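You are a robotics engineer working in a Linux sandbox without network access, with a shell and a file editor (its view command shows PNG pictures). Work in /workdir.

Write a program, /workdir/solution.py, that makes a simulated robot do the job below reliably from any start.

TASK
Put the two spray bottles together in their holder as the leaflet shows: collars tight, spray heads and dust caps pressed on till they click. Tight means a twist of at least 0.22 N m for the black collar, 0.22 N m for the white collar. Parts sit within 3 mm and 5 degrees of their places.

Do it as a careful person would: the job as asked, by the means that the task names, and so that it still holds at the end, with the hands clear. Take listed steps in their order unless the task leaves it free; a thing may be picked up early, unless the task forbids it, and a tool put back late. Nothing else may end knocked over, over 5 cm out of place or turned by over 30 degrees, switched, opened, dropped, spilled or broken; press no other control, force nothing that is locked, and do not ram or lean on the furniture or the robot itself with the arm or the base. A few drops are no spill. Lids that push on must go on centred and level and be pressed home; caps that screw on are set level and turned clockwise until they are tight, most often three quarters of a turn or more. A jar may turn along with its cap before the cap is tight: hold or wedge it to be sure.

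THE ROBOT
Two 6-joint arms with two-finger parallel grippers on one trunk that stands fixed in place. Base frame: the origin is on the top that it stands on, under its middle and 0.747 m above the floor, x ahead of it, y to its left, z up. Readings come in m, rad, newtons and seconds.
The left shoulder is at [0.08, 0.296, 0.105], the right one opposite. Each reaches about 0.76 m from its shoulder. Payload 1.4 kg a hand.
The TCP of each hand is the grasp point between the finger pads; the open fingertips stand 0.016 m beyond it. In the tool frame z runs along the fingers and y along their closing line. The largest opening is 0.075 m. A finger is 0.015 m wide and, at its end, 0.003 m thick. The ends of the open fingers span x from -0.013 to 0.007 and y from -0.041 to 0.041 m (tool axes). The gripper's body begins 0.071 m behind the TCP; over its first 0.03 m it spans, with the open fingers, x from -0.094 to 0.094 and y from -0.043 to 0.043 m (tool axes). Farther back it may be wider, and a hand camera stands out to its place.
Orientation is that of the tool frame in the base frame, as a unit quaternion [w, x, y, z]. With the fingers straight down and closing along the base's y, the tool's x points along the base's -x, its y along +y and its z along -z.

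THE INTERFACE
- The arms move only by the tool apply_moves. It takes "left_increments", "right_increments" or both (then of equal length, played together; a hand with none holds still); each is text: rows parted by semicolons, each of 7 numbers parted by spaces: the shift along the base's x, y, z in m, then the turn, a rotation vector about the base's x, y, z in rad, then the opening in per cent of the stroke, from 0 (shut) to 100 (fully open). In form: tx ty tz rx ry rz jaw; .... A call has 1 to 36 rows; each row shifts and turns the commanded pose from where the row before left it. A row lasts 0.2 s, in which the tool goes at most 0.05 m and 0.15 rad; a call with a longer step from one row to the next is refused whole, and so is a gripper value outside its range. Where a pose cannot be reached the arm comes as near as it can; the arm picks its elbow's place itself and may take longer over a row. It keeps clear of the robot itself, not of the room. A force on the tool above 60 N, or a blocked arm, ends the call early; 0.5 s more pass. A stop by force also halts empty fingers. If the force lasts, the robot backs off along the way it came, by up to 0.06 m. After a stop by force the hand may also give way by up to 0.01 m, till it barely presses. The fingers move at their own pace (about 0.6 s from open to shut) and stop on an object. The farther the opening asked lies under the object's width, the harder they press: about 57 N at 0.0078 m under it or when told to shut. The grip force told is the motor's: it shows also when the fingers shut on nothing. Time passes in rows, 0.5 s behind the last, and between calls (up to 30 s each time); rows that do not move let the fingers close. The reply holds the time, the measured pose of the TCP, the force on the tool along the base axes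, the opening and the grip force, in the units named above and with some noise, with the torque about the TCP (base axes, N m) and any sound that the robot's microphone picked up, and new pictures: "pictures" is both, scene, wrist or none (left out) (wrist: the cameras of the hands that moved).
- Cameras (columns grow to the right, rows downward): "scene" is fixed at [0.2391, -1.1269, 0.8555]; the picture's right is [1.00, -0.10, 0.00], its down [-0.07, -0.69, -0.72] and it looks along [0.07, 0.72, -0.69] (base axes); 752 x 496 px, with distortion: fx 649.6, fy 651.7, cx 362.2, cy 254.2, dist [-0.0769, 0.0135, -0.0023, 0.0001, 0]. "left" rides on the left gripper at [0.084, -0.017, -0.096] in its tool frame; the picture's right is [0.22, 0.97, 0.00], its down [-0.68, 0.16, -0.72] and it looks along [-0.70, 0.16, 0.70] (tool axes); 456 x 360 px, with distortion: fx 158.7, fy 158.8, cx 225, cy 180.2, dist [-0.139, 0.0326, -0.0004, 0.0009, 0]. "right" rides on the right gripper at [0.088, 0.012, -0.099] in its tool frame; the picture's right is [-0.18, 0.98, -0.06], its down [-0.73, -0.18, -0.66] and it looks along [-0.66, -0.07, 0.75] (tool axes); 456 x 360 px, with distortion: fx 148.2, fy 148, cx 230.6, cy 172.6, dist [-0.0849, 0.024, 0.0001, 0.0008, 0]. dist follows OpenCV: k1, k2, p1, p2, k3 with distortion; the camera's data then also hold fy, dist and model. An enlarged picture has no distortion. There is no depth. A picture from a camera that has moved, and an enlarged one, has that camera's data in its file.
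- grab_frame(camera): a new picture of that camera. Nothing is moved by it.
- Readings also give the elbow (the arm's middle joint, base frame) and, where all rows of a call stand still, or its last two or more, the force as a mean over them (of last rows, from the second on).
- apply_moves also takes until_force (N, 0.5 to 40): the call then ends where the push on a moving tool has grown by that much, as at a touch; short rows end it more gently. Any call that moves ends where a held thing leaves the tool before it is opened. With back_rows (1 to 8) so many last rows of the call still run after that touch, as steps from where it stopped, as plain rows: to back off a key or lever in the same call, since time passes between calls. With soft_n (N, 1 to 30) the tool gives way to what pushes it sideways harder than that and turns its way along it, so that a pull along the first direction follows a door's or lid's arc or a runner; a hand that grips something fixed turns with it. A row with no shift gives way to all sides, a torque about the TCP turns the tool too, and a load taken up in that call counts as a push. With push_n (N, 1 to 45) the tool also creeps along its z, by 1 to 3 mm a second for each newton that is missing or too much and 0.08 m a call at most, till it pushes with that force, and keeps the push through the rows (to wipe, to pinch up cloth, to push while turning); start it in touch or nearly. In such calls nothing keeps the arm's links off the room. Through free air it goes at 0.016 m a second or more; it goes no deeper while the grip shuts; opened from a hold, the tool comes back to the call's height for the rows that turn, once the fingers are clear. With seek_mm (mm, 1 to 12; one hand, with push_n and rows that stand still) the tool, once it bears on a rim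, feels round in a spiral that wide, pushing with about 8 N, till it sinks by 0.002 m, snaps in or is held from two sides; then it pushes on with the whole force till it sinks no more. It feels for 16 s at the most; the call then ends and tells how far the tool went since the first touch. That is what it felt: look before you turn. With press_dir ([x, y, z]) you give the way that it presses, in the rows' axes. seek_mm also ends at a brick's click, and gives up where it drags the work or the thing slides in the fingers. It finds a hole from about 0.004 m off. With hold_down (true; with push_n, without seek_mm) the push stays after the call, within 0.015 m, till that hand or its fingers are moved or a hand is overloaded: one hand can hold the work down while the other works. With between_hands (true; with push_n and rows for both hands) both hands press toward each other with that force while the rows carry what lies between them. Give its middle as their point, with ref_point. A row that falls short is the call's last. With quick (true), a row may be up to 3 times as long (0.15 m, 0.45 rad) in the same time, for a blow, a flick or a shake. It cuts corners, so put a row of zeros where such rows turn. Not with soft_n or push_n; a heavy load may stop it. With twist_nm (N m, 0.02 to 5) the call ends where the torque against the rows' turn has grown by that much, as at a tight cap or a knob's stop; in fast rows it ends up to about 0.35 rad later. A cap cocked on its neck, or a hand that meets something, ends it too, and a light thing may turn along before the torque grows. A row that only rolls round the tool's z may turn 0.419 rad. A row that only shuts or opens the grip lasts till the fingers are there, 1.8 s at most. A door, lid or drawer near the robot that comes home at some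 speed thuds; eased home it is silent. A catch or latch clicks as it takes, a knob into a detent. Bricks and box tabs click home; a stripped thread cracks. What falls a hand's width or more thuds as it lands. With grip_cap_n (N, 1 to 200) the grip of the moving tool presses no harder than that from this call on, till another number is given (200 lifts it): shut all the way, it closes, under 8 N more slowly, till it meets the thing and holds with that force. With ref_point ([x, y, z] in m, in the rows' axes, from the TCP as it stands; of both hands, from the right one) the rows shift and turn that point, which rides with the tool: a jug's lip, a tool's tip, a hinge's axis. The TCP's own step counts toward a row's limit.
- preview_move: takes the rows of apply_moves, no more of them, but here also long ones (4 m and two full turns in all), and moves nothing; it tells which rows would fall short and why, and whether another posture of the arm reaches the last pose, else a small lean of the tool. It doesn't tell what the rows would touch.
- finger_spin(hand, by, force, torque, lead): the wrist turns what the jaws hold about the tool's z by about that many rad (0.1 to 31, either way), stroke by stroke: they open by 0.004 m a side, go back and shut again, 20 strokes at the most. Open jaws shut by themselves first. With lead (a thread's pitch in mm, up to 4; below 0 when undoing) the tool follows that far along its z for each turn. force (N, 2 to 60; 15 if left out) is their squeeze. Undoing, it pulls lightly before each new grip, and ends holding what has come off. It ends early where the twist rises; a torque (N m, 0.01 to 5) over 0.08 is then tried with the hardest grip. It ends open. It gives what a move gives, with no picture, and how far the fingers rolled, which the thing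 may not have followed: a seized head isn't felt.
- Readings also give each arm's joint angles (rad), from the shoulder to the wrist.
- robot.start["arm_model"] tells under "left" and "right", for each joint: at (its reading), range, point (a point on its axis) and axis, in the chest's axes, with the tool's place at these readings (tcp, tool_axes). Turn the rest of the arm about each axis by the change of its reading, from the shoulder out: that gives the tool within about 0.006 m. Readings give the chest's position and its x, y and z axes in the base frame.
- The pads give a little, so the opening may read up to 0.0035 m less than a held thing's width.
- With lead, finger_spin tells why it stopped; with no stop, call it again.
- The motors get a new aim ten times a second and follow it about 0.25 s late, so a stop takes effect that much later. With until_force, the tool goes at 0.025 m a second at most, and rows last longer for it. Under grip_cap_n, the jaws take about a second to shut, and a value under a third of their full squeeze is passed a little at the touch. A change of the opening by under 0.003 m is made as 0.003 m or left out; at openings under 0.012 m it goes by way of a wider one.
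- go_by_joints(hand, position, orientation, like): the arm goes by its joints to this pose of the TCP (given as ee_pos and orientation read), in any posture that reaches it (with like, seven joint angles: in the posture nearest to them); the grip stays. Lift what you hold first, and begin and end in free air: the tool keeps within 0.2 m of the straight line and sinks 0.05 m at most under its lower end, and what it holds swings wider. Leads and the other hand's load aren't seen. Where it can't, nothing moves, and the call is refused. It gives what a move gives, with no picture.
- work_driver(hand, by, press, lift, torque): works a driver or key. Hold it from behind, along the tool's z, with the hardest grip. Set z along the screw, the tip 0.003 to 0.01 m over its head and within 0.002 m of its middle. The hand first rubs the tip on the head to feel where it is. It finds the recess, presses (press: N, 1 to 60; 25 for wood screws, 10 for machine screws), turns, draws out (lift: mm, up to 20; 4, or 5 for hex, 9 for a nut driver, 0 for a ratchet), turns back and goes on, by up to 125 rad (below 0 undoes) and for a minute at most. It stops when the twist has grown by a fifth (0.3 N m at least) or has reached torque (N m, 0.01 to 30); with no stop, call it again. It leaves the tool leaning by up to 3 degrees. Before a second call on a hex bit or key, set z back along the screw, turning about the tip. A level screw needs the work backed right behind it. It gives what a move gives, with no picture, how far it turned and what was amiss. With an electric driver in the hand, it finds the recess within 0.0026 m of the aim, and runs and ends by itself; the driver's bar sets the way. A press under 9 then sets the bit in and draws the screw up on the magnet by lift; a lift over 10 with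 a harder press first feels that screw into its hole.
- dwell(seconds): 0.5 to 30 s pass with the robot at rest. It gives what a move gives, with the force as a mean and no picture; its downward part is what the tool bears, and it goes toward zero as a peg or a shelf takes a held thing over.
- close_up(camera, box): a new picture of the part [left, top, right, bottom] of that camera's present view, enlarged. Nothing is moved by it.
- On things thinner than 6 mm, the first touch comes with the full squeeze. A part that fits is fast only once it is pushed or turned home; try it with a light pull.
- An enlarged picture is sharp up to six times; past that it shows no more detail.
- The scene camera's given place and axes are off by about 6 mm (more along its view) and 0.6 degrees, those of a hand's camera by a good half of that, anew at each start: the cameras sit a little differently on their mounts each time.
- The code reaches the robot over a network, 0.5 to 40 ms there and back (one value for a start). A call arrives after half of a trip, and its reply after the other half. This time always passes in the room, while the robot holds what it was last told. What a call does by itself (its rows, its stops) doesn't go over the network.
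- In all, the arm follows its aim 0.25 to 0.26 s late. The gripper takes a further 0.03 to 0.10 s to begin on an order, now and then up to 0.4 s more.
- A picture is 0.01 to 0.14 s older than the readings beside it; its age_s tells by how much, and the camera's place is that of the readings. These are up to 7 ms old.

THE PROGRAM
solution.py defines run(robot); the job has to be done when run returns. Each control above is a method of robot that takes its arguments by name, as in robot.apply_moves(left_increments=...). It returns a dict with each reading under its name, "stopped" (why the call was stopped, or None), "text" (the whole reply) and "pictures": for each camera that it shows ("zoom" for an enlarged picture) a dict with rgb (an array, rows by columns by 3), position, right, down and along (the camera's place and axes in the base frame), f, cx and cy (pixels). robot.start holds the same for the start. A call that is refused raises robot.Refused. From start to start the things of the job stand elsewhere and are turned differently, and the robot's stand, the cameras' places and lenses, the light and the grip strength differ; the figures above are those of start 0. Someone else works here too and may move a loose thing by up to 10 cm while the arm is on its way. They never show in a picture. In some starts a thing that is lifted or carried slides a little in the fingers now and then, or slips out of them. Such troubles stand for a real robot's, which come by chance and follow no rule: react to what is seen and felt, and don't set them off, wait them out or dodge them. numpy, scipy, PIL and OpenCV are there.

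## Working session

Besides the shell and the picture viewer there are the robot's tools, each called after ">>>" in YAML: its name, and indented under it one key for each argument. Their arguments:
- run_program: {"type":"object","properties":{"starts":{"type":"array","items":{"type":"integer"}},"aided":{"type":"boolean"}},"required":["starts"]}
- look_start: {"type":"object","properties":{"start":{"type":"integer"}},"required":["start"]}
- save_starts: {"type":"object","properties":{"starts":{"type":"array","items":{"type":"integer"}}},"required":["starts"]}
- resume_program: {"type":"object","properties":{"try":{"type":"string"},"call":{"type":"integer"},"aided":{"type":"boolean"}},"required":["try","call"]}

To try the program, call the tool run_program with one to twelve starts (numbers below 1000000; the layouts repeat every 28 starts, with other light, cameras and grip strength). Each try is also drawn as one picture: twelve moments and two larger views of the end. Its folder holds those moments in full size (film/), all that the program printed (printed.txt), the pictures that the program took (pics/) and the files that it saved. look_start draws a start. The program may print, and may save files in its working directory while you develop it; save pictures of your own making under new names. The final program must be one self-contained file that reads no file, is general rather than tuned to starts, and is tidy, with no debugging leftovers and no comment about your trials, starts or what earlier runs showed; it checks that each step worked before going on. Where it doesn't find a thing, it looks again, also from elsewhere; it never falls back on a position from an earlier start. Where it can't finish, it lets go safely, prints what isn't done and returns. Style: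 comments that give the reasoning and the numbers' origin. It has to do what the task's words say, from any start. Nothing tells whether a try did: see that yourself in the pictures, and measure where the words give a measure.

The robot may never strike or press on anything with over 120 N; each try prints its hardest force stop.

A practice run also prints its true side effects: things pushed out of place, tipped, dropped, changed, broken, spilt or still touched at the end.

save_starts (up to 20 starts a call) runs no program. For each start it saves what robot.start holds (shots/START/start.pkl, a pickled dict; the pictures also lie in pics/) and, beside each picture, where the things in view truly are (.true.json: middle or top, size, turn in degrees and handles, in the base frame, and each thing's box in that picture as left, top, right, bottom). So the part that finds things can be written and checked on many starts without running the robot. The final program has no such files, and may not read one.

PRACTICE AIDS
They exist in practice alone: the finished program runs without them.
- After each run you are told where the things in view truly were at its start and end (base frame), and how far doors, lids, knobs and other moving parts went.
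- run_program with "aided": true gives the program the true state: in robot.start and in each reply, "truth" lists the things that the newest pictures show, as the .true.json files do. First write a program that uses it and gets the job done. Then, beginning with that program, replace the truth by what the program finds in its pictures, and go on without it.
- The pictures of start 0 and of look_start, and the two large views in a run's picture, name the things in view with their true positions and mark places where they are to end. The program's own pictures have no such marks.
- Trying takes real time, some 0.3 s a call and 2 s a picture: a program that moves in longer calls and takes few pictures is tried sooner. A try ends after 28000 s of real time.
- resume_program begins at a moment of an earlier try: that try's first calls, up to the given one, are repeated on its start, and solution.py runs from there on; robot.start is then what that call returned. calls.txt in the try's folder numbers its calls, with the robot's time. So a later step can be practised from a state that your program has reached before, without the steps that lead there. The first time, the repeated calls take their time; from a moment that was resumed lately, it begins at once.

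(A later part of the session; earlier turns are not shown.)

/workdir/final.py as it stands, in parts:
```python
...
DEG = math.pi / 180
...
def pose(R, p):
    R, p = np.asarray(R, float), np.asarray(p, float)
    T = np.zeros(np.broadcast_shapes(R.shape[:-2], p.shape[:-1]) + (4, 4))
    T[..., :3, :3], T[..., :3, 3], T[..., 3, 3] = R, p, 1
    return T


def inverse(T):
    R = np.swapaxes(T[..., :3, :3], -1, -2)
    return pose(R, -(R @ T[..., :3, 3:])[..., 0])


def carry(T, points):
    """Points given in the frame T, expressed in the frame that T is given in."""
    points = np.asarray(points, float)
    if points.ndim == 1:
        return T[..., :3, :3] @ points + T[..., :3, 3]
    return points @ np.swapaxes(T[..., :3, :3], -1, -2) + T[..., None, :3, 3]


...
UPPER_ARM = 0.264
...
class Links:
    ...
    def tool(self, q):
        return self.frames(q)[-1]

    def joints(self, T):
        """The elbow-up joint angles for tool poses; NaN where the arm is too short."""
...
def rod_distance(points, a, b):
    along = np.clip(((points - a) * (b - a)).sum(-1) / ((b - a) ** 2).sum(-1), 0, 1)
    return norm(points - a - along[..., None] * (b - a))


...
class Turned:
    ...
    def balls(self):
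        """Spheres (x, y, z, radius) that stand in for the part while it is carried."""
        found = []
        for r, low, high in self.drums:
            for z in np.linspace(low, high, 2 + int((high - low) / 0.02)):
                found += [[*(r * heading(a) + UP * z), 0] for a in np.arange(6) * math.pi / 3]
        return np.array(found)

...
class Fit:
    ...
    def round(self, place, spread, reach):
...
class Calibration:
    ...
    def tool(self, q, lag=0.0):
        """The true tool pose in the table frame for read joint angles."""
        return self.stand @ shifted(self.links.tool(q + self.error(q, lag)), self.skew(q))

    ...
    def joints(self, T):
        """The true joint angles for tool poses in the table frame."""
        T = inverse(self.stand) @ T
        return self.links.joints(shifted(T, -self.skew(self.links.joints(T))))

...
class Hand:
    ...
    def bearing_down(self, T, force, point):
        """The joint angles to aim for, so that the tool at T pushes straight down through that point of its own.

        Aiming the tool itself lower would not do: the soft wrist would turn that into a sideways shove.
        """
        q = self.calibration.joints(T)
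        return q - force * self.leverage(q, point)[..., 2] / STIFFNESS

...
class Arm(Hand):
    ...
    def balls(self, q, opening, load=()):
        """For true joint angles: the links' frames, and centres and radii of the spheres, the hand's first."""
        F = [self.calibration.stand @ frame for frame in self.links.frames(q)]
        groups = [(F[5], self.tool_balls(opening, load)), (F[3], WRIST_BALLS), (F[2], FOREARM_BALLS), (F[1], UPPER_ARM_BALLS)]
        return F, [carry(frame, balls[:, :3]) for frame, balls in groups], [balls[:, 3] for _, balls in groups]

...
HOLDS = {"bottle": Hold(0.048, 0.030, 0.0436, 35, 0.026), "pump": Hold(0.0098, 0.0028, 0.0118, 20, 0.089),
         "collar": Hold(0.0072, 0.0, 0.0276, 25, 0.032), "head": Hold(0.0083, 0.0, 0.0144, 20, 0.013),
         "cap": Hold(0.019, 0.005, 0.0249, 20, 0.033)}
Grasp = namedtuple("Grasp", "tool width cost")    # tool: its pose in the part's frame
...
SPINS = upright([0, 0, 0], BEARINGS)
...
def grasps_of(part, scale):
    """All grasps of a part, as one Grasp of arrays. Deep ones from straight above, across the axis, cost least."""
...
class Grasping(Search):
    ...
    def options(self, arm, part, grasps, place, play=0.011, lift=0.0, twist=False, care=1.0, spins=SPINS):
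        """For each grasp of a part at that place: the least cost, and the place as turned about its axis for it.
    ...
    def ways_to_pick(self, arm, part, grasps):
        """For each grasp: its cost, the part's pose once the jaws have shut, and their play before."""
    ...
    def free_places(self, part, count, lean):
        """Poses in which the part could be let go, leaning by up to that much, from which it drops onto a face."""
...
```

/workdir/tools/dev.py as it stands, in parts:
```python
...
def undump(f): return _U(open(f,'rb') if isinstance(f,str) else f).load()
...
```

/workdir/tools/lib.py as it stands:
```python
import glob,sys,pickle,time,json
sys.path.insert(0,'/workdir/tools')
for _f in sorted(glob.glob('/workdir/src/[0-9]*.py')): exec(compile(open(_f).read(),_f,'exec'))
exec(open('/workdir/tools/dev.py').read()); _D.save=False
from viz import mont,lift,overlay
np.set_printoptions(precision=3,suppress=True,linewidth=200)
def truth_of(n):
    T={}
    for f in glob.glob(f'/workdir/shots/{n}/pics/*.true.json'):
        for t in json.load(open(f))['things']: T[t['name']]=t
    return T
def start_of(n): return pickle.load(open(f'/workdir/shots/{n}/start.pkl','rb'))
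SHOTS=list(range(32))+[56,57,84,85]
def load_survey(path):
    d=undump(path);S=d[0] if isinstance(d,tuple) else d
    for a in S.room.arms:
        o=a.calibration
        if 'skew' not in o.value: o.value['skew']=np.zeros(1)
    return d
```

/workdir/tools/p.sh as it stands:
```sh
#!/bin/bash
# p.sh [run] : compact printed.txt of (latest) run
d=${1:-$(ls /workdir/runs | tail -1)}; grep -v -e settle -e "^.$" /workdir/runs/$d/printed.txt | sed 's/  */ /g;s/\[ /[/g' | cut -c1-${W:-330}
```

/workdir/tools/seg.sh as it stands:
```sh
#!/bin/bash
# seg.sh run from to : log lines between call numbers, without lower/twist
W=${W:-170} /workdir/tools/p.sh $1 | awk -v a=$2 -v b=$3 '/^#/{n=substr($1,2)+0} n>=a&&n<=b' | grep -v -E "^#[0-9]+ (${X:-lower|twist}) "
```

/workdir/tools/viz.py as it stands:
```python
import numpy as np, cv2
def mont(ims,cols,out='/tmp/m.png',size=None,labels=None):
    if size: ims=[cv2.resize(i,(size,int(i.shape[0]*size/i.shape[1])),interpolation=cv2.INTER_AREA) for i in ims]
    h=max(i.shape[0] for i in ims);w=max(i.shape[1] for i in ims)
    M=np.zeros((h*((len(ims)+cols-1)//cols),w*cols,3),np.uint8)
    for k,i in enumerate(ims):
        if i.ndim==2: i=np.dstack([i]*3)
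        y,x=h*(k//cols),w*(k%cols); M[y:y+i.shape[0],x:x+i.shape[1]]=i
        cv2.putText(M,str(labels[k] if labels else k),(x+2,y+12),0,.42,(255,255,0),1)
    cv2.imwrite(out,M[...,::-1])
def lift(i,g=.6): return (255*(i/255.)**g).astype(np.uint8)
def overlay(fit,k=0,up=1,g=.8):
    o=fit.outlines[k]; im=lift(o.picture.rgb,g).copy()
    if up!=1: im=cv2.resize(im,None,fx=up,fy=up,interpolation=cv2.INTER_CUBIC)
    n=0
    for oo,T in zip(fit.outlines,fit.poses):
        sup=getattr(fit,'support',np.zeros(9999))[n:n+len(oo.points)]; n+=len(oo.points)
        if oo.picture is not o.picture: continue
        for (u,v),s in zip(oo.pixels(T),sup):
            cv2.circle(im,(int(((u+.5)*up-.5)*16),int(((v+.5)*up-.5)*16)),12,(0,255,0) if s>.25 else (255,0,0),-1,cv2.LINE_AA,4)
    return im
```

```bash
cd /workdir && X="lower" tools/seg.sh 041_start229 699 742 | grep -E "press|>>" | cut -c1-140; awk '/CHECKPOINT cap1_1070/{f=1} /CHECKPOINT bottle1_1370/{f=0} f' runs/041_start248/printed.txt | grep -vE "lower|press |stops so far|twist|presented|holder \[|fingers \[" | cut -c1-150 | tail -66
```

```text
#701 press 6 [-2.04 0.39 -0.53 2.04 7.97 -2.05] [-0.5 -0.3 5.1]
#702 press 9 [-2.35 0.25 -1.46 -3.54 12.73 -3.62] [0.6 0.2 7.1]
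#703 press 12 [-2.78 0.72 -2.69 -0.44 20.31 0.62] [-0.2 0.2 10.7]
#704 press 15 [-3.76 0.44 -3.39 -2.4 20.42 -2.73] [0.8 0.9 12.5]
#705 press 18 [-4.78 0.26 -5.29 2.55 30.78 1.22] [1.3 -0.2 14.7]
#706 press 21 [-5.68 0.36 -5.58 2.72 32.7 1.2 ] [0.7 -0.1 14.5]
#707 press 24 [-6.12 0.34 -6.26 2.44 34.66 1.52] [1.5 0. 19.1]
#708 press 27 [-7.77 0.47 -8.65 6.28 46.47 -0.33] [1.2 0.7 21.4]
#709 press 30 [-8.37 0.11 -9.46 8.8 46.31 -1.9 ] [2. -0.8 23.1]
#710 >> apply_moves right hand out of reach, approached as far as the arm can: row 1 (row 1: the arm would meet the robot's body; short by 0
#720 pressing 0.771 right [-0.17 -0.27 1.99 1.26 1.57 0.01] [0.17 -0.03 -0.98]
#735 press 6 [-0.32 -0.3 -0.1 -1.85 0.21 2.29] [0.6 -0.2 5.8]
#736 press 9 [-0.35 -0.32 -0.57 -1.7 2.38 1.37] [0.1 0.4 8.3]
#737 press 12 [-0.39 -0.39 -0.85 -1.7 4.36 2.05] [-0.8 -0.4 10.9]
#738 press 15 [-0.78 0.07 -1.08 0.29 2.23 3.5 ] [-0.9 -0.9 13.4]
#739 press 18 [-2.54 -0.64 -1.92 -4.88 8.57 -1.08] [-0.8 -1. 15. ]
#740 press 21 [-2.95 -4.36 -3.54 -25.2 20.31 -3.75] [-1. -1.8 16. ]
#741 >> apply_moves heard: thud
#741 press 24 [-12.56 -0.86 -22.68 2.17 110.03 4.26] [1. -0.7 1. ]
#1110 see clear cap [f210 s0.71 sh1.00] [1.04 0.04 0.4  8.95] [144.4   89.2   13.56]
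#1117 see clear cap [f211 s0.74 sh1.00] [-0.35 -0.06  0.29 -3.46] [144.12  89.14  13.85]
#1125 held clear cap [f212 s0.55 sh0.70] [ 0.57 -0.42 -0.1   0.32  5.43 -0.68] w 23.200
#1128 held clear cap [f213 s0.44 sh0.65] [  1.3    1.13  -1.66  -1.13 -43.22   2.47] w 23.200
#1129 see blue bottle [f214 s0.46 sh0.74] [-0.66  0.31  0.2   0.86] [ 126.53 -243.51    8.27]
#1130 pinpoint [f215 s0.42 sh1.00] [-0.19  0.19  0.19]
#1150 held clear cap [f216 s0.50 sh0.58] [-2.35 -0.23  2.29 -2.41 -7.31  4.3 ] w 24.300
#1150 LEFT clear cap 5.642 [ 2.04 -4.94  6.8 ] [0. 0. 0.] False
#1152 pinpoint [f217 s0.55 sh1.00] [-0.18  0.61  0.52]
#1167 held clear cap [f218 s0.48 sh0.58] [-0.02 -0.03 -0.01 -0.38 -4.41  0.73] w 24.300
#1167 LEFT clear cap 6.771 [-0.73 -1.91  6.97] [-0.73  0.82  0.  ] False
#1169 pinpoint [f219 s0.52 sh1.00] [-0.85  0.89  0.59]
#1183 held clear cap [f220 s0.49 sh0.56] [-0.14  0.04  0.08  0.26 -8.18 -0.45] w 24.300
#1183 LEFT clear cap 6.877 [ 2.23 -1.59  7.02] [ 0.73 -0.82  0.  ] False
#1185 pinpoint [f221 s0.42 sh1.00] [-0.76  0.94  0.7 ]
#1200 held clear cap [f222 s0.47 sh0.56] [-0.01  0.02  0.02  0.66 -2.14 -1.21] w 24.300
#1200 LEFT clear cap 7.269 [ 2.02 -2.65  7.34] [ 1.47 -1.64  0.  ] False
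#1202 pinpoint [f223 s0.43 sh1.00] [-0.89  0.93  0.53]
#1213 held clear cap [f224 s0.39 sh0.57] [-0.08  0.06  0.03  0.6  -6.58 -1.09] w 24.300
#1213 LEFT clear cap 10.998 [ 1.77  0.66 11.15] [0.82 0.73 0.  ] False
#1215 pinpoint [f225 s0.35 sh1.00] [-0.66  1.91  1.02]
#1227 held clear cap [f226 s0.40 sh0.59] [-0.15  0.21  0.09 -0.21 -8.35  0.38] w 24.300
#1227 LEFT clear cap 12.113 [ 0.17  0.31 12.3 ] [-0.82 -0.73  0.  ] False
#1229 pinpoint [f227 s0.31 sh1.00] [-2.12  1.62  1.3 ]
#1239 held clear cap [f228 s0.42 sh0.61] [-0.06 -0.02  0.06 -0.38 -1.36  0.72] w 24.300
#1239 LEFT clear cap 12.925 [-0.58  1.   13.04] [-1.47  1.64  0.  ] False
#1241 pinpoint [f229 s0.21 sh1.00] [-1.13  1.26  0.97]
#1251 held clear cap [f230 s0.54 sh0.62] [ 1.69 -0.62 -1.25  1.01 74.91 -1.25] w 24.300
#1251 LEFT clear cap 12.728 [-1.17  3.34 11.84] [0. 0. 0.] False
#1253 pinpoint [f231 s0.42 sh1.00] [-0.89  0.54  1.09]
#1263 held clear cap [f232 s0.52 sh0.63] [-0.01 -0.04  0.01  0.72  1.34 -1.55] w 24.300
#1263 LEFT clear cap 11.313 [ 2.6  -0.57 11.35] [ 2.2  -2.46  0.  ] False
#1265 pinpoint [f233 s0.44 sh1.00] [ 0.79 -0.37  1.46]
#1275 held clear cap [f234 s0.54 sh0.63] [-0.   -0.   -0.01  0.3  -1.72 -0.64] w 24.300
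#1275 LEFT clear cap 11.496 [-1.92  4.99 11.51] [-2.2   2.46  0.  ] False
#1277 pinpoint [f235 s0.42 sh1.00] [-1.4   1.3   0.89]
#1287 held clear cap [f236 s0.54 sh0.63] [ 0.01  0.01 -0.01  0.21  0.05 -0.45] w 24.300
#1287 LEFT clear cap 11.716 [ 1.24  4.08 11.72] [-0.21  1.88  0.  ] False
#1289 pinpoint [f237 s0.35 sh1.00] [0.44 2.13 1.18]
#1299 held clear cap [f238 s0.54 sh0.63] [ 0.   -0.01  0.   -0.08  0.09  0.17] w 24.300
#1299 LEFT clear cap 11.655 [ 0.81  0.7  11.66] [ 0.21 -1.88  0.  ] False
#1301 pinpoint [f239 s0.37 sh1.00] [0.62 1.01 1.73]
#1311 held clear cap [f240 s0.54 sh0.63] [-0.01  0.    0.01  0.32  0.07 -0.69] w 24.300
#1311 LEFT clear cap 11.661 [-1.29  2.33 11.71] [-1.85  0.41  0.  ] False
#1313 pinpoint [f241 s0.39 sh1.00] [-0.68  2.12  0.96]
#1323 held clear cap [f242 s0.53 sh0.63] [ 0.01 -0.   -0.    0.12 -0.1  -0.25] w 24.300
#1323 LEFT clear cap 11.907 [ 3.52  2.28 11.92] [ 1.85 -0.41  0.  ] False
clear cap: the clear cap does not go in
#1324 TROUBLE TRUE [0.135, -0.24, 0.126] z[0.108, 0.143] yaw 115 tilt 1
#1326 renew
#1329 held clear cap [f243 s0.70 sh0.72] [-0.17  0.06  0.09  0.42 25.09 -0.9 ] w 24.300
#1351 see amber bottle None
#1353 see amber bottle [f244 s0.39 sh0.51] [-1.32 -1.11 -2.14  1.71] [ 133.73 -178.96    6.03]
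#1354 see blue bottle [f245 s0.02 sh0.72] [ 8.21  0.61 -0.24  0.02] [ 134.47 -243.43    7.93]
#1356 see blue bottle [f246 s0.05 sh0.77] [-3.25  3.81  0.92 -0.16] [ 123.02 -240.23    9.09]
#1358 see blue bottle [f247 s0.06 sh0.75] [ 9.98  3.14  1.6  -0.51] [ 136.25 -240.9     9.77]
CHECKPOINT bottle1_1358 1358 real 2139
#1363 is blue bottle [f249 s0.51 sh1.00]
#1363 found blue bottle [157.95 -71.25  25.93] [-0.4   0.92  0.  ] TRUE [0.169, -0.085, 0.013] z[-0.019, 0.046] yaw 22 tilt 91
#1363 scan 0 []
#1365 see blue bottle [f250 s0.52 sh0.97] [-0.57  0.86 -1.06 -5.54] [ 180.09 -123.78   24.88]
#1367 see blue bottle [f251 s0.54 sh0.92] [ 0.15 -2.68 -2.01  3.99] [ 180.45 -126.37   22.87]
#1367 lead 0.000
blue bottle: no grasp takes the blue bottle to its place
#1367 TROUBLE TRUE [0.169, -0.085, 0.013] z[-0.019, 0.046] yaw 22 tilt 91
#1370 see amber bottle [f252 s0.47 sh0.48] [0.69 0.73 0.45 0.56] [ 135.74 -177.12    8.62]
```

```bash
cd /workdir && X="zzz" tools/seg.sh 041_start248 1131 1228 | grep -E "lower|LEFT" | cut -c1-120 | sed -E 's/lower //' | awk 'NR>4' | head -80; X="zzz" tools/seg.sh 041_start248 1313 1352 | cut -c1-120
```

```text
#1141 10.813 [0.48 0.01 -5.75 5.57 -1.41 -1.28] [-0.4 0.1 1. ]
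#1142 8.651 [0.45 -0.04 -4.42 2.08 0.19 0.65] [-0.6 -0.5 0.1]
#1143 6.921 [0.43 0.11 -5.05 3.04 -0.25 0.04] [0.5 0.2 0.9]
#1144 5.421 [0.42 -0.3 -4.86 3.04 -0.25 0.25] [-0.3 -0.1 0.3]
#1145 3.921 [0.58 0.4 -4.15 0.41 -0.89 1.11] [0.9 2.3 -0.3]
#1146 2.421 [0.36 0.31 -3.66 -4.26 1.33 1.61] [0.2 0. 0.8]
#1147 0.921 [0.59 0.77 -4.64 -1.25 -0.21 4.47] [-0.3 -0.5 0. ]
#1148 -0.579 [0.32 1.56 -6.23 7.17 0.66 2.9 ] [0.7 -0.4 1.1]
#1149 -2.079 [0.02 2.04 -7.72 14.04 2.25 1.78] [-0.1 -1.1 -0.2]
#1150 LEFT clear cap 5.642 [2.04 -4.94 6.8 ] [0. 0. 0.] False
#1159 8.636 [-0.87 -0.08 -4.07 3.44 -0.4 -1.46] [-0.7 -0.4 0.7]
#1160 6.909 [-0.59 -0. -4. 4.98 -1.15 -0.53] [0.5 1. 0.1]
#1161 5.409 [-0.4 0.69 -4.08 6.49 -1.91 0.61] [0.3 0.3 -0.6]
#1162 3.909 [-0.02 0.38 -4.2 1.94 0.39 -2.37] [0.3 -0.2 0.3]
#1163 2.409 [0.14 0.61 -4.69 0.95 0.8 -0.16] [0.1 0.2 -0.5]
#1164 0.909 [-0.06 0.86 -6.09 4.18 1.16 -1.75] [0.3 0. -0.2]
#1165 -0.591 [0.27 1.89 -7.47 13.35 -0.28 0.04] [0.5 -1.3 0.8]
#1166 -2.091 [0.11 2.17 -8.86 21.75 0.57 -0.25] [-1.3 -1.6 1.1]
#1167 LEFT clear cap 6.771 [-0.73 -1.91 6.97] [-0.73 0.82 0. ] False
#1176 8.774 [-0.95 0.49 -4.09 6.44 -1.24 -1.23] [1.2 -1. 0.1]
#1177 7.019 [-0.71 -0.26 -3.36 4.77 -2.34 0.32] [0.6 0.3 -0.8]
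#1178 5.519 [-0.75 -0.3 -4.86 4.79 -2.33 -0.14] [0.5 0.3 -0.1]
#1179 4.019 [-0.84 -0.02 -3.76 2.28 -1.15 0.53] [-0.3 0.5 0.1]
#1180 2.519 [-0.61 -0.18 -4.66 0.61 -2.25 1.64] [-0.2 1.5 -0.2]
#1181 1.019 [-0.71 -0.18 -6.16 1.58 -2.67 0.12] [0.7 0.9 0. ]
#1182 -0.481 [-1.24 0.44 -7.36 5.02 0.58 -1.35] [-0.2 -0.4 0.5]
#1183 LEFT clear cap 6.877 [2.23 -1.59 7.02] [0.73 -0.82 0. ] False
#1192 8.817 [-0.93 -0.4 -3.67 -1.24 0.78 -4.23] [0.9 1.4 0.7]
#1193 7.054 [-0.75 0.25 -5.22 2.94 1.68 -1.18] [0.5 0.5 0.2]
#1194 5.554 [-0.77 0.47 -6.22 5.46 0.52 -2.74] [0.5 0. -0.1]
#1195 4.054 [-0.35 -0.44 -4.64 1.34 0.61 -1.35] [-0.2 -1.2 0.4]
#1196 2.554 [-0.34 -0.22 -4.74 2.8 -1.15 -3.26] [1. 3.2 0.3]
#1197 1.054 [-0.2 -0.15 -6.43 6.33 -1.75 -2.43] [-0.8 -0.4 1.1]
#1198 -0.446 [-0.16 -0.13 -7.73 6.32 -1.75 -1.98] [0.8 -0.1 0.8]
#1199 -1.946 [-0.46 0.75 -9.22 9.7 1.46 -1.19] [0.3 0.9 -0.5]
#1200 LEFT clear cap 7.269 [2.02 -2.65 7.34] [1.47 -1.64 0. ] False
#1209 9.071 [-0.56 -0.23 -2.42 9.06 1.39 1.45] [0.6 -1. -0.3]
#1210 7.257 [-0.54 -0.48 -4.04 8.12 1.83 2.29] [0.3 0.3 0.8]
#1211 5.757 [-0.9 -0.55 -5.35 7.17 1.3 -2.13] [0. 0.4 -0.5]
#1212 4.257 [-0.72 -0.24 -6.74 9.1 1.43 -0.13] [0.5 0.8 0.6]
#1213 LEFT clear cap 10.998 [1.77 0.66 11.15] [0.82 0.73 0. ] False
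#1222 12.123 [-0.89 -3.55 -1.13 -10.56 1.27 -0.21] [0.1 0. -1.2]
#1223 9.698 [-0.71 -2.68 -2.94 -2.91 0.59 -0.2 ] [-0.6 -0.5 -0.4]
#1224 7.758 [-0.51 -2.2 -4.47 2.82 -0.2 -1.86] [0.9 0.3 -0.4]
#1225 6.207 [-0.51 -1.71 -5.91 5.49 1.47 -0.62] [0.5 0. -0.6]
#1226 4.707 [-0.51 -1.32 -7.41 7.18 2.61 -2.58] [0.6 0.1 -0.2]
#1227 LEFT clear cap 12.113 [0.17 0.31 12.3 ] [-0.82 -0.73 0. ] False
#1313 pinpoint [f241 s0.39 sh1.00] [-0.68 2.12 0.96]
#1320 lower 12.565 [-0.9 -4. -0.26 -10.64 -1.73 -2.07] [-0.5 -2.2 -0.3]
#1321 lower 10.052 [-1.27 -2.74 -2.25 0.75 -1.11 -4.84] [-0.6 -0.7 -0.1]
#1322 lower 8.042 [-1.58 -2.66 -3.87 -1.05 1.59 -4.96] [-0.3 3. -0.5]
#1323 held clear cap [f242 s0.53 sh0.63] [0.01 -0. -0. 0.12 -0.1 -0.25] w 24.300
#1323 LEFT clear cap 11.907 [3.52 2.28 11.92] [1.85 -0.41 0. ] False
clear cap: the clear cap does not go in
#1324 TROUBLE TRUE [0.135, -0.24, 0.126] z[0.108, 0.143] yaw 115 tilt 1
#1326 renew
#1329 held clear cap [f243 s0.70 sh0.72] [-0.17 0.06 0.09 0.42 25.09 -0.9 ] w 24.300
#1336 lower 9.600 [-0.23 0.79 -0.45 3.57 -1.08 5.88] [1.3 -0.3 -0.2]
#1337 lower 7.680 [-0.27 0.99 -1.67 3.57 -1.08 5.75] [-1.2 0. 0.2]
#1338 lower 6.144 [-0.09 0.07 -1.01 0.87 -1.57 5.32] [-0.1 -0.5 0.2]
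#1339 lower 4.644 [-0.27 0.25 -1.81 -0.82 -0.67 4.74] [0.3 0.7 0.9]
#1340 lower 3.144 [0.33 -1.13 -1.11 -2.01 -1.64 1.33] [0.1 0. 0.2]
#1341 lower 1.644 [-0.03 -0.43 -1.93 1.86 0.49 1.55] [-0.7 0. 0.1]
#1342 lower 0.144 [-0.03 -0.42 -2.03 0.63 -0.82 0.32] [-0.1 0.3 -0.1]
#1343 lower -1.356 [-0.17 0.57 -2.43 0.64 -0.82 -0.34] [-0.1 0.6 1.9]
#1344 lower -2.856 [-0.35 0.56 -3.94 1.79 0.81 -0.68] [1.1 -1.6 3.1]
#1345 lower -4.356 [-0.35 0.73 -5.34 1.89 0.49 -0.45] [0.2 -0.5 3.1]
#1346 lower -5.856 [-0.12 0.55 -6.73 0.55 -1.04 -0.51] [0.6 0.3 4.8]
#1351 see amber bottle None
```

```bash
cd /workdir && for r in 035 037 038 039 041; do python tools/sum.py $r; done | grep -oE "H[01]_[0-9]+[^HK]*" | grep -E "c|<" | cut -c1-110 | grep -v "no grasp" | head -40; cat > /tmp/c.py <<'E'
exec(open('/workdir/tools/lib.py').read())
job=undump('runs/041_start229/ck_head0_667.pkl'); kit=job.kits[0]; part=kit['head']; arm=job.worker
seat=job.seat(kit,'head'); G=grasps_of(part,job.scale); tilts=np.round(np.arctan2(G.tool[:,0,2],-G.tool[:,2,2])/DEG)
def own(q):
    F,c,r=arm.balls(q,.013)
    g=[(rod_distance(c[0], carry(frame, [a]), carry(frame, [b])) - radius - r[0]) for frame, a, b, radius in [(F[1], [0, -0.015, 0], [0, 0.015, 0], 0.046), (F[1], [0, 0, 0.04], [0, 0, UPPER_ARM], 0.04),(F[2], [0.05, 0, 0.06], [0.18, 0, 0.06], 0.035)]]
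    return [(round(x.min()*1e3),int(x.argmin())) for x in g]
for t in (0,5,10,15,20,25):
    i=np.flatnonzero(tilts==t)[0]; g=Grasp(*(c[i:i+1] for c in G))
    (cost,),(pl,)=job.options(arm,part,g,seat,lift=.013); T=pl@g.tool[0]; pt=carry(inverse(g.tool[0]),part.shape.middle)
    print(t,'%.2f'%cost,arm.calibration.joints(T),[own(arm.bearing_down(T,f,pt))[:2] for f in (0,30,33,48)])
E
python /tmp/c.py
```

```text
H1_676(r40). <arm was stopped on its way (a row fell short)> 
H1_728 <white head has not clicked> 
H0_647(r45). <arm was stopped on its way ((right hand): arm was blocked> 
H0_700 <black head has not clicked> 
H0_722ssssssssssssssssss <not found: black head> B1_970ss(r-45) <fingers have not got blue bottle> B1_1032(r-4
H0_1091ssssssssssssssssss <not found: black head> 
H0_1305ssssssssssssssssss <not found: black head> 
H1_799Ds(r35). <arm was stopped on its way ((right hand): arm was blocked> 
H1_881ssssssssssssssssss <not found: white head> 
H1_1117ssssssssssssssssss <not found: white head> 
H1_1388ssssssssss!thssssssss <not found: white head> B1_1631sss(r85>)(r-45)...... <CAPPED> <real 2656 cpu 548 
H0_663(r15) <fingers have not got black head> 
H0_677(l40).n.n.n.n.n.n.n.n.n.n.c <black head has not clicked> 
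H0_1056!th <black head has not clicked> 
H0_1085 <black head has not stayed on> 
H0_1111ssssssssssDssss(l0>)(l70)m.n.n.n.n.n.n.n.n.n.n.n.n <black head does not go in> 
H0_1650Ds(l90).c <black head has not clicked> 
H0_1763 <black head has not stayed on> 
H1_1787(l10) <CAPPED> <real 2576 cpu 286 MB 343> 
H1_855(r45).6.000n.n.n.n.n.n.n.n.n.n.n.n <white head does not go in> 
H0_663(r-20).c!sn51 
H0_641(r30).c <black head has not stayed on> B0_735s(r-45). 
H0_786s(r-65).n.c(r10)!sn39 
H0_643(r10) <black head is not where it was> 
H1_945(r-15>) <there is no clear way for right arm> 
H1_721DsDsDs(r45>) <white head cannot be set down as it is held> 
H0_667(r25).c!th <black head has not stayed on> 
0 0.29 [-0.168 -0.117  1.93   1.341  1.569  0.007] [[(92, 47), (47, 47)], [(75, 47), (52, 47)], [(74, 47), (52, 47)], [(68, 47), (54, 47)]]
5 0.14 [-0.167 -0.2    1.987  1.28   1.569  0.007] [[(80, 47), (46, 47)], [(62, 47), (40, 47)], [(60, 47), (39, 47)], [(52, 47), (36, 47)]]
10 0.08 [-0.167 -0.285  2.046  1.219  1.57   0.008] [[(68, 47), (43, 47)], [(49, 47), (28, 47)], [(47, 47), (26, 47)], [(38, 47), (18, 47)]]
15 0.08 [-0.166 -0.371  2.106  1.158  1.571  0.009] [[(55, 47), (39, 47)], [(36, 47), (15, 47)], [(35, 47), (12, 47)], [(28, 47), (1, 47)]]
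20 0.08 [-0.165 -0.459  2.167  1.097  1.572  0.009] [[(43, 47), (34, 47)], [(24, 47), (2, 47)], [(24, 47), (-1, 47)], [(23, 47), (-14, 47)]]
25 0.09 [-0.164 -0.549  2.229  1.037  1.573  0.01 ] [[(31, 47), (28, 47)], [(14, 47), (-11, 47)], [(14, 47), (-14, 47)], [(3, 24), (-27, 47)]]
```

```bash
cd /workdir && cat > /tmp/c.py <<'E'
exec(open('/workdir/tools/lib.py').read())
for ck,k,kind in (('229/ck_head0_766',0,'head'),('248/ck_bottle1_1370',1,'bottle'),('280/ck_head1_689',1,'head')):
    job=undump('runs/041_start'+ck+'.pkl'); kit=job.kits[k]; part=kit[kind]
    if part.pose is None: print('none'); continue
    print(ck,part.middle,part.pose[:3,2])
    G=grasps_of(part,job.scale); tilts=np.round(np.arctan2(G.tool[:,0,2],-G.tool[:,2,2])/DEG)
    def show(l,c): ok=np.isfinite(c); print('   ',l,sorted(set(tilts[ok&(G.width==G.width[0])].astype(int).tolist())), 'end' if ok[G.width!=G.width[0]].any() else '')
    for arm in job.room.arms:
        show(arm.side+' pick',job.ways_to_pick(arm,part,G)[0]); show(arm.side+' seat',job.options(arm,part,G,job.seat(kit,kind),lift=HOLDS[kind].lift)[0])
    if ck[:3]!='280':
      for pl in job.free_places(part,6,0):
        show('%s %s'%(pl[:2,3],pl[:3,2]),job.options(job.worker,part,G,pl,care=1.2,spins=SPINS[::3])[0])
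E
python /tmp/c.py; awk '/CHECKPOINT head1_683/{f=1} /CHECKPOINT cap0/{f=0} f' runs/041_start280/printed.txt | head -14 | cut -c1-200;  grep -E "clear cap" runs/041_start271/printed.txt | head -12 | cut -c1-200
```

```text
229/ck_head0_766 [ 0.185 -0.279  0.006] [ 0.  0. -1.]
    left pick [] 
    left seat [55, 60, 65, 70, 75, 80, 85, 90] 
    right pick [-175, -170, -165, 160, 165, 170, 175, 180] 
    right seat [-80, -75, -70, -65, -60, -55, -50, -45, -40, -35, -30, -25, -20, -15, -10, -5, 0, 5, 10, 15, 20, 25, 30, 35, 40, 45, 50, 55, 60, 65, 70, 75] 
    [ 0.234 -0.074] [0. 0. 1.] [-35, -30, -25, -20, -15, -10, -5, 0, 5, 10, 15, 20, 25, 30, 35, 40, 45] 
    [ 0.188 -0.144] [ 0.  0. -1.] [-175, -170, -165, 160, 165, 170, 175, 180] 
    [ 0.126 -0.009] [-0.383 -0.924  0.   ] [-100, -95, -90, -85, -80] end
    [0.169 0.022] [0. 0. 1.] [-35, -30, -25, -20, -15, -10, -5, 0, 5, 10, 15, 20, 25, 30, 35, 40, 45] 
    [ 0.205 -0.072] [ 0.  0. -1.] [-175, -170, -165, 160, 165, 170, 175, 180] 
    [ 0.172 -0.097] [0.924 0.383 0.   ] [80, 85, 90, 95, 100] end
248/ck_bottle1_1370 [ 0.158 -0.073  0.023] [-0.395  0.919  0.   ]
    left pick [-95, -90, -85, -80, -75, -70, -65, -60, -55, -50, -45, -40] 
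    left seat [] 
    right pick [-105, -100, 65, 70, 75, 80, 85, 90, 95, 100, 105, 110, 115, 120, 125, 130, 135, 140] 
    right seat [] 
    [0.152 0.029] [0. 0. 1.] [-55, -50, -45, -40, -35, -30, -25, -20, -15, -10, -5, 0, 5, 10, 15, 20, 25, 30, 35, 40, 45, 50, 55, 60] 
    [ 0.057 -0.605] [0. 1. 0.] [-85, -80, -75, -70, -65, -60, -55] 
    [0.09  0.017] [ 0.707 -0.707  0.   ] [-75, -70, -65, -60, -55, -50, -45, -40, 55, 60, 65, 70, 75, 80, 85, 90] 
    [ 0.213 -0.046] [0. 0. 1.] [-55, -50, -45, -40, -35, -30, -25, -20, -15, -10, -5, 0, 5, 10, 15, 20, 25, 30, 35, 40, 45, 50, 55, 60] 
    [ 0.112 -0.081] [0.707 0.707 0.   ] [75, 80, 85, 90, 95, 100, 105, 110, 115, 120, 125, 130, 135, 140] 
    [-0.097 -0.514] [0.924 0.383 0.   ] [-85, -80, -75, -70, -65, -60, -55, -50, -45, -40, 60, 65] 
280/ck_head1_689 [ 0.544 -0.513  0.008] [-0. -0. -1.]
    left pick [] 
    left seat [70, 75, 80, 85, 90] 
    right pick [-160, -155, -150, -145, 145, 150, 155, 160, 165, 170, 175] 
    right seat [-85, -80, -75, -70, -65, -60, -55, -50, -45, -40, -35, -30, -25, -20, -15, -10, -5, 0, 5, 10, 15, 20, 25, 30, 35, 40, 45, 50, 55, 60, 65, 70, 75, 80, 85, 90] 
CHECKPOINT head1_683 683 real 1197
#685 see white head [f127 s0.52 sh1.00] [ 2.81  0.03  0.9  -0.49] [f128 s0.59 sh1.00] [ 2.83  0.01 -0.17 -0.05] [ 544.12 -512.87    1.78]
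#685 lead -0.008
white head: no grasp takes the white head to its place
#685 TROUBLE TRUE [0.56, -0.51, 0.0] z[-0.007, 0.008] yaw 13 tilt 0
#688 see amber bottle [f129 s0.41 sh0.72] [ 1.75 -0.07  0.01  1.01] [ 294.5  -322.07    8.02]
#689 see blue bottle [f130 s0.36 sh0.76] [-1.31 -0.19  1.   -0.23] [ 340.9  -365.16    9.02]
CHECKPOINT head1_689 689 real 1227
#691 see white head [f131 s0.00 sh1.00] [-4.15 17.96  0.02 -0.01] [f132 s0.00 sh1.00] [-4.84 18.15  0.   -0.  ] [ 540.   -494.93   14.9 ]
#696 is white head [f134 s0.60 sh1.00]
#696 found white head [ 486.37 -570.3     9.32] [ 0. -0. -1.] TRUE [0.498, -0.568, 0.0] z[-0.007, 0.008] yaw 15 tilt 0
#696 scan 0 []
#698 see white head [f135 s0.64 sh1.00] [-4.75 -0.61 -2.14  0.13] [f136 s0.63 sh1.00] [-4.59 -0.68 -1.3  -0.4 ] [ 481.62 -570.91   14.26]
#698 lead -0.050
#75 scan 0 ['amber bottle', 'black collar', 'blue bottle', 'white head', 'clear cap']
#82 is clear cap [f26 s0.55 sh0.76]
#82 found clear cap [  99.12 -206.72   12.55] [-0. -1.  0.] TRUE [0.158, -0.308, 0.009] z[-0.004, 0.021] yaw -2 tilt 90
#849 see clear cap [f155 s0.35 sh0.62] [ -0.75 -11.17  -0.21   1.97] [f156 s0.35 sh0.62] [ -0.71 -10.57  -0.05   1.78] [  98.36 -201.14   12.35]
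#851 see clear cap [f157 s0.32 sh0.77] [-5.36  6.56  0.05 -3.28] [f158 s0.36 sh0.82] [-5.35 12.25  0.07 -3.29] [  93.05 -194.57   12.4 ]
clear cap: the fingers cannot get at the clear cap
#868 scan 0 ['clear cap']
#874 is clear cap [f163 s0.77 sh1.00]
#874 found clear cap [ 161.1  -307.43   12.84] [ 1.   -0.04  0.  ] TRUE [0.158, -0.308, 0.009] z[-0.004, 0.021] yaw -2 tilt 90
#876 see clear cap [f164 s0.83 sh1.00] [ 0.04 -0.31 -1.01 -0.05] [f165 s0.60 sh1.00] [ 0.19 -0.26  0.43 -1.47] [ 144.4  -307.06   11.82]
#878 see clear cap [f166 s0.79 sh1.00] [-0.48 -0.68  1.    3.35] [f167 s0.64 sh1.00] [-0.46 -0.17 -0.04  4.94] [ 143.92 -307.79   12.82]
#878 plan clear cap right goal 11 tilt 0 w 0.034 costs [1.45 0.45 1.5  2.56] play 0.009
```

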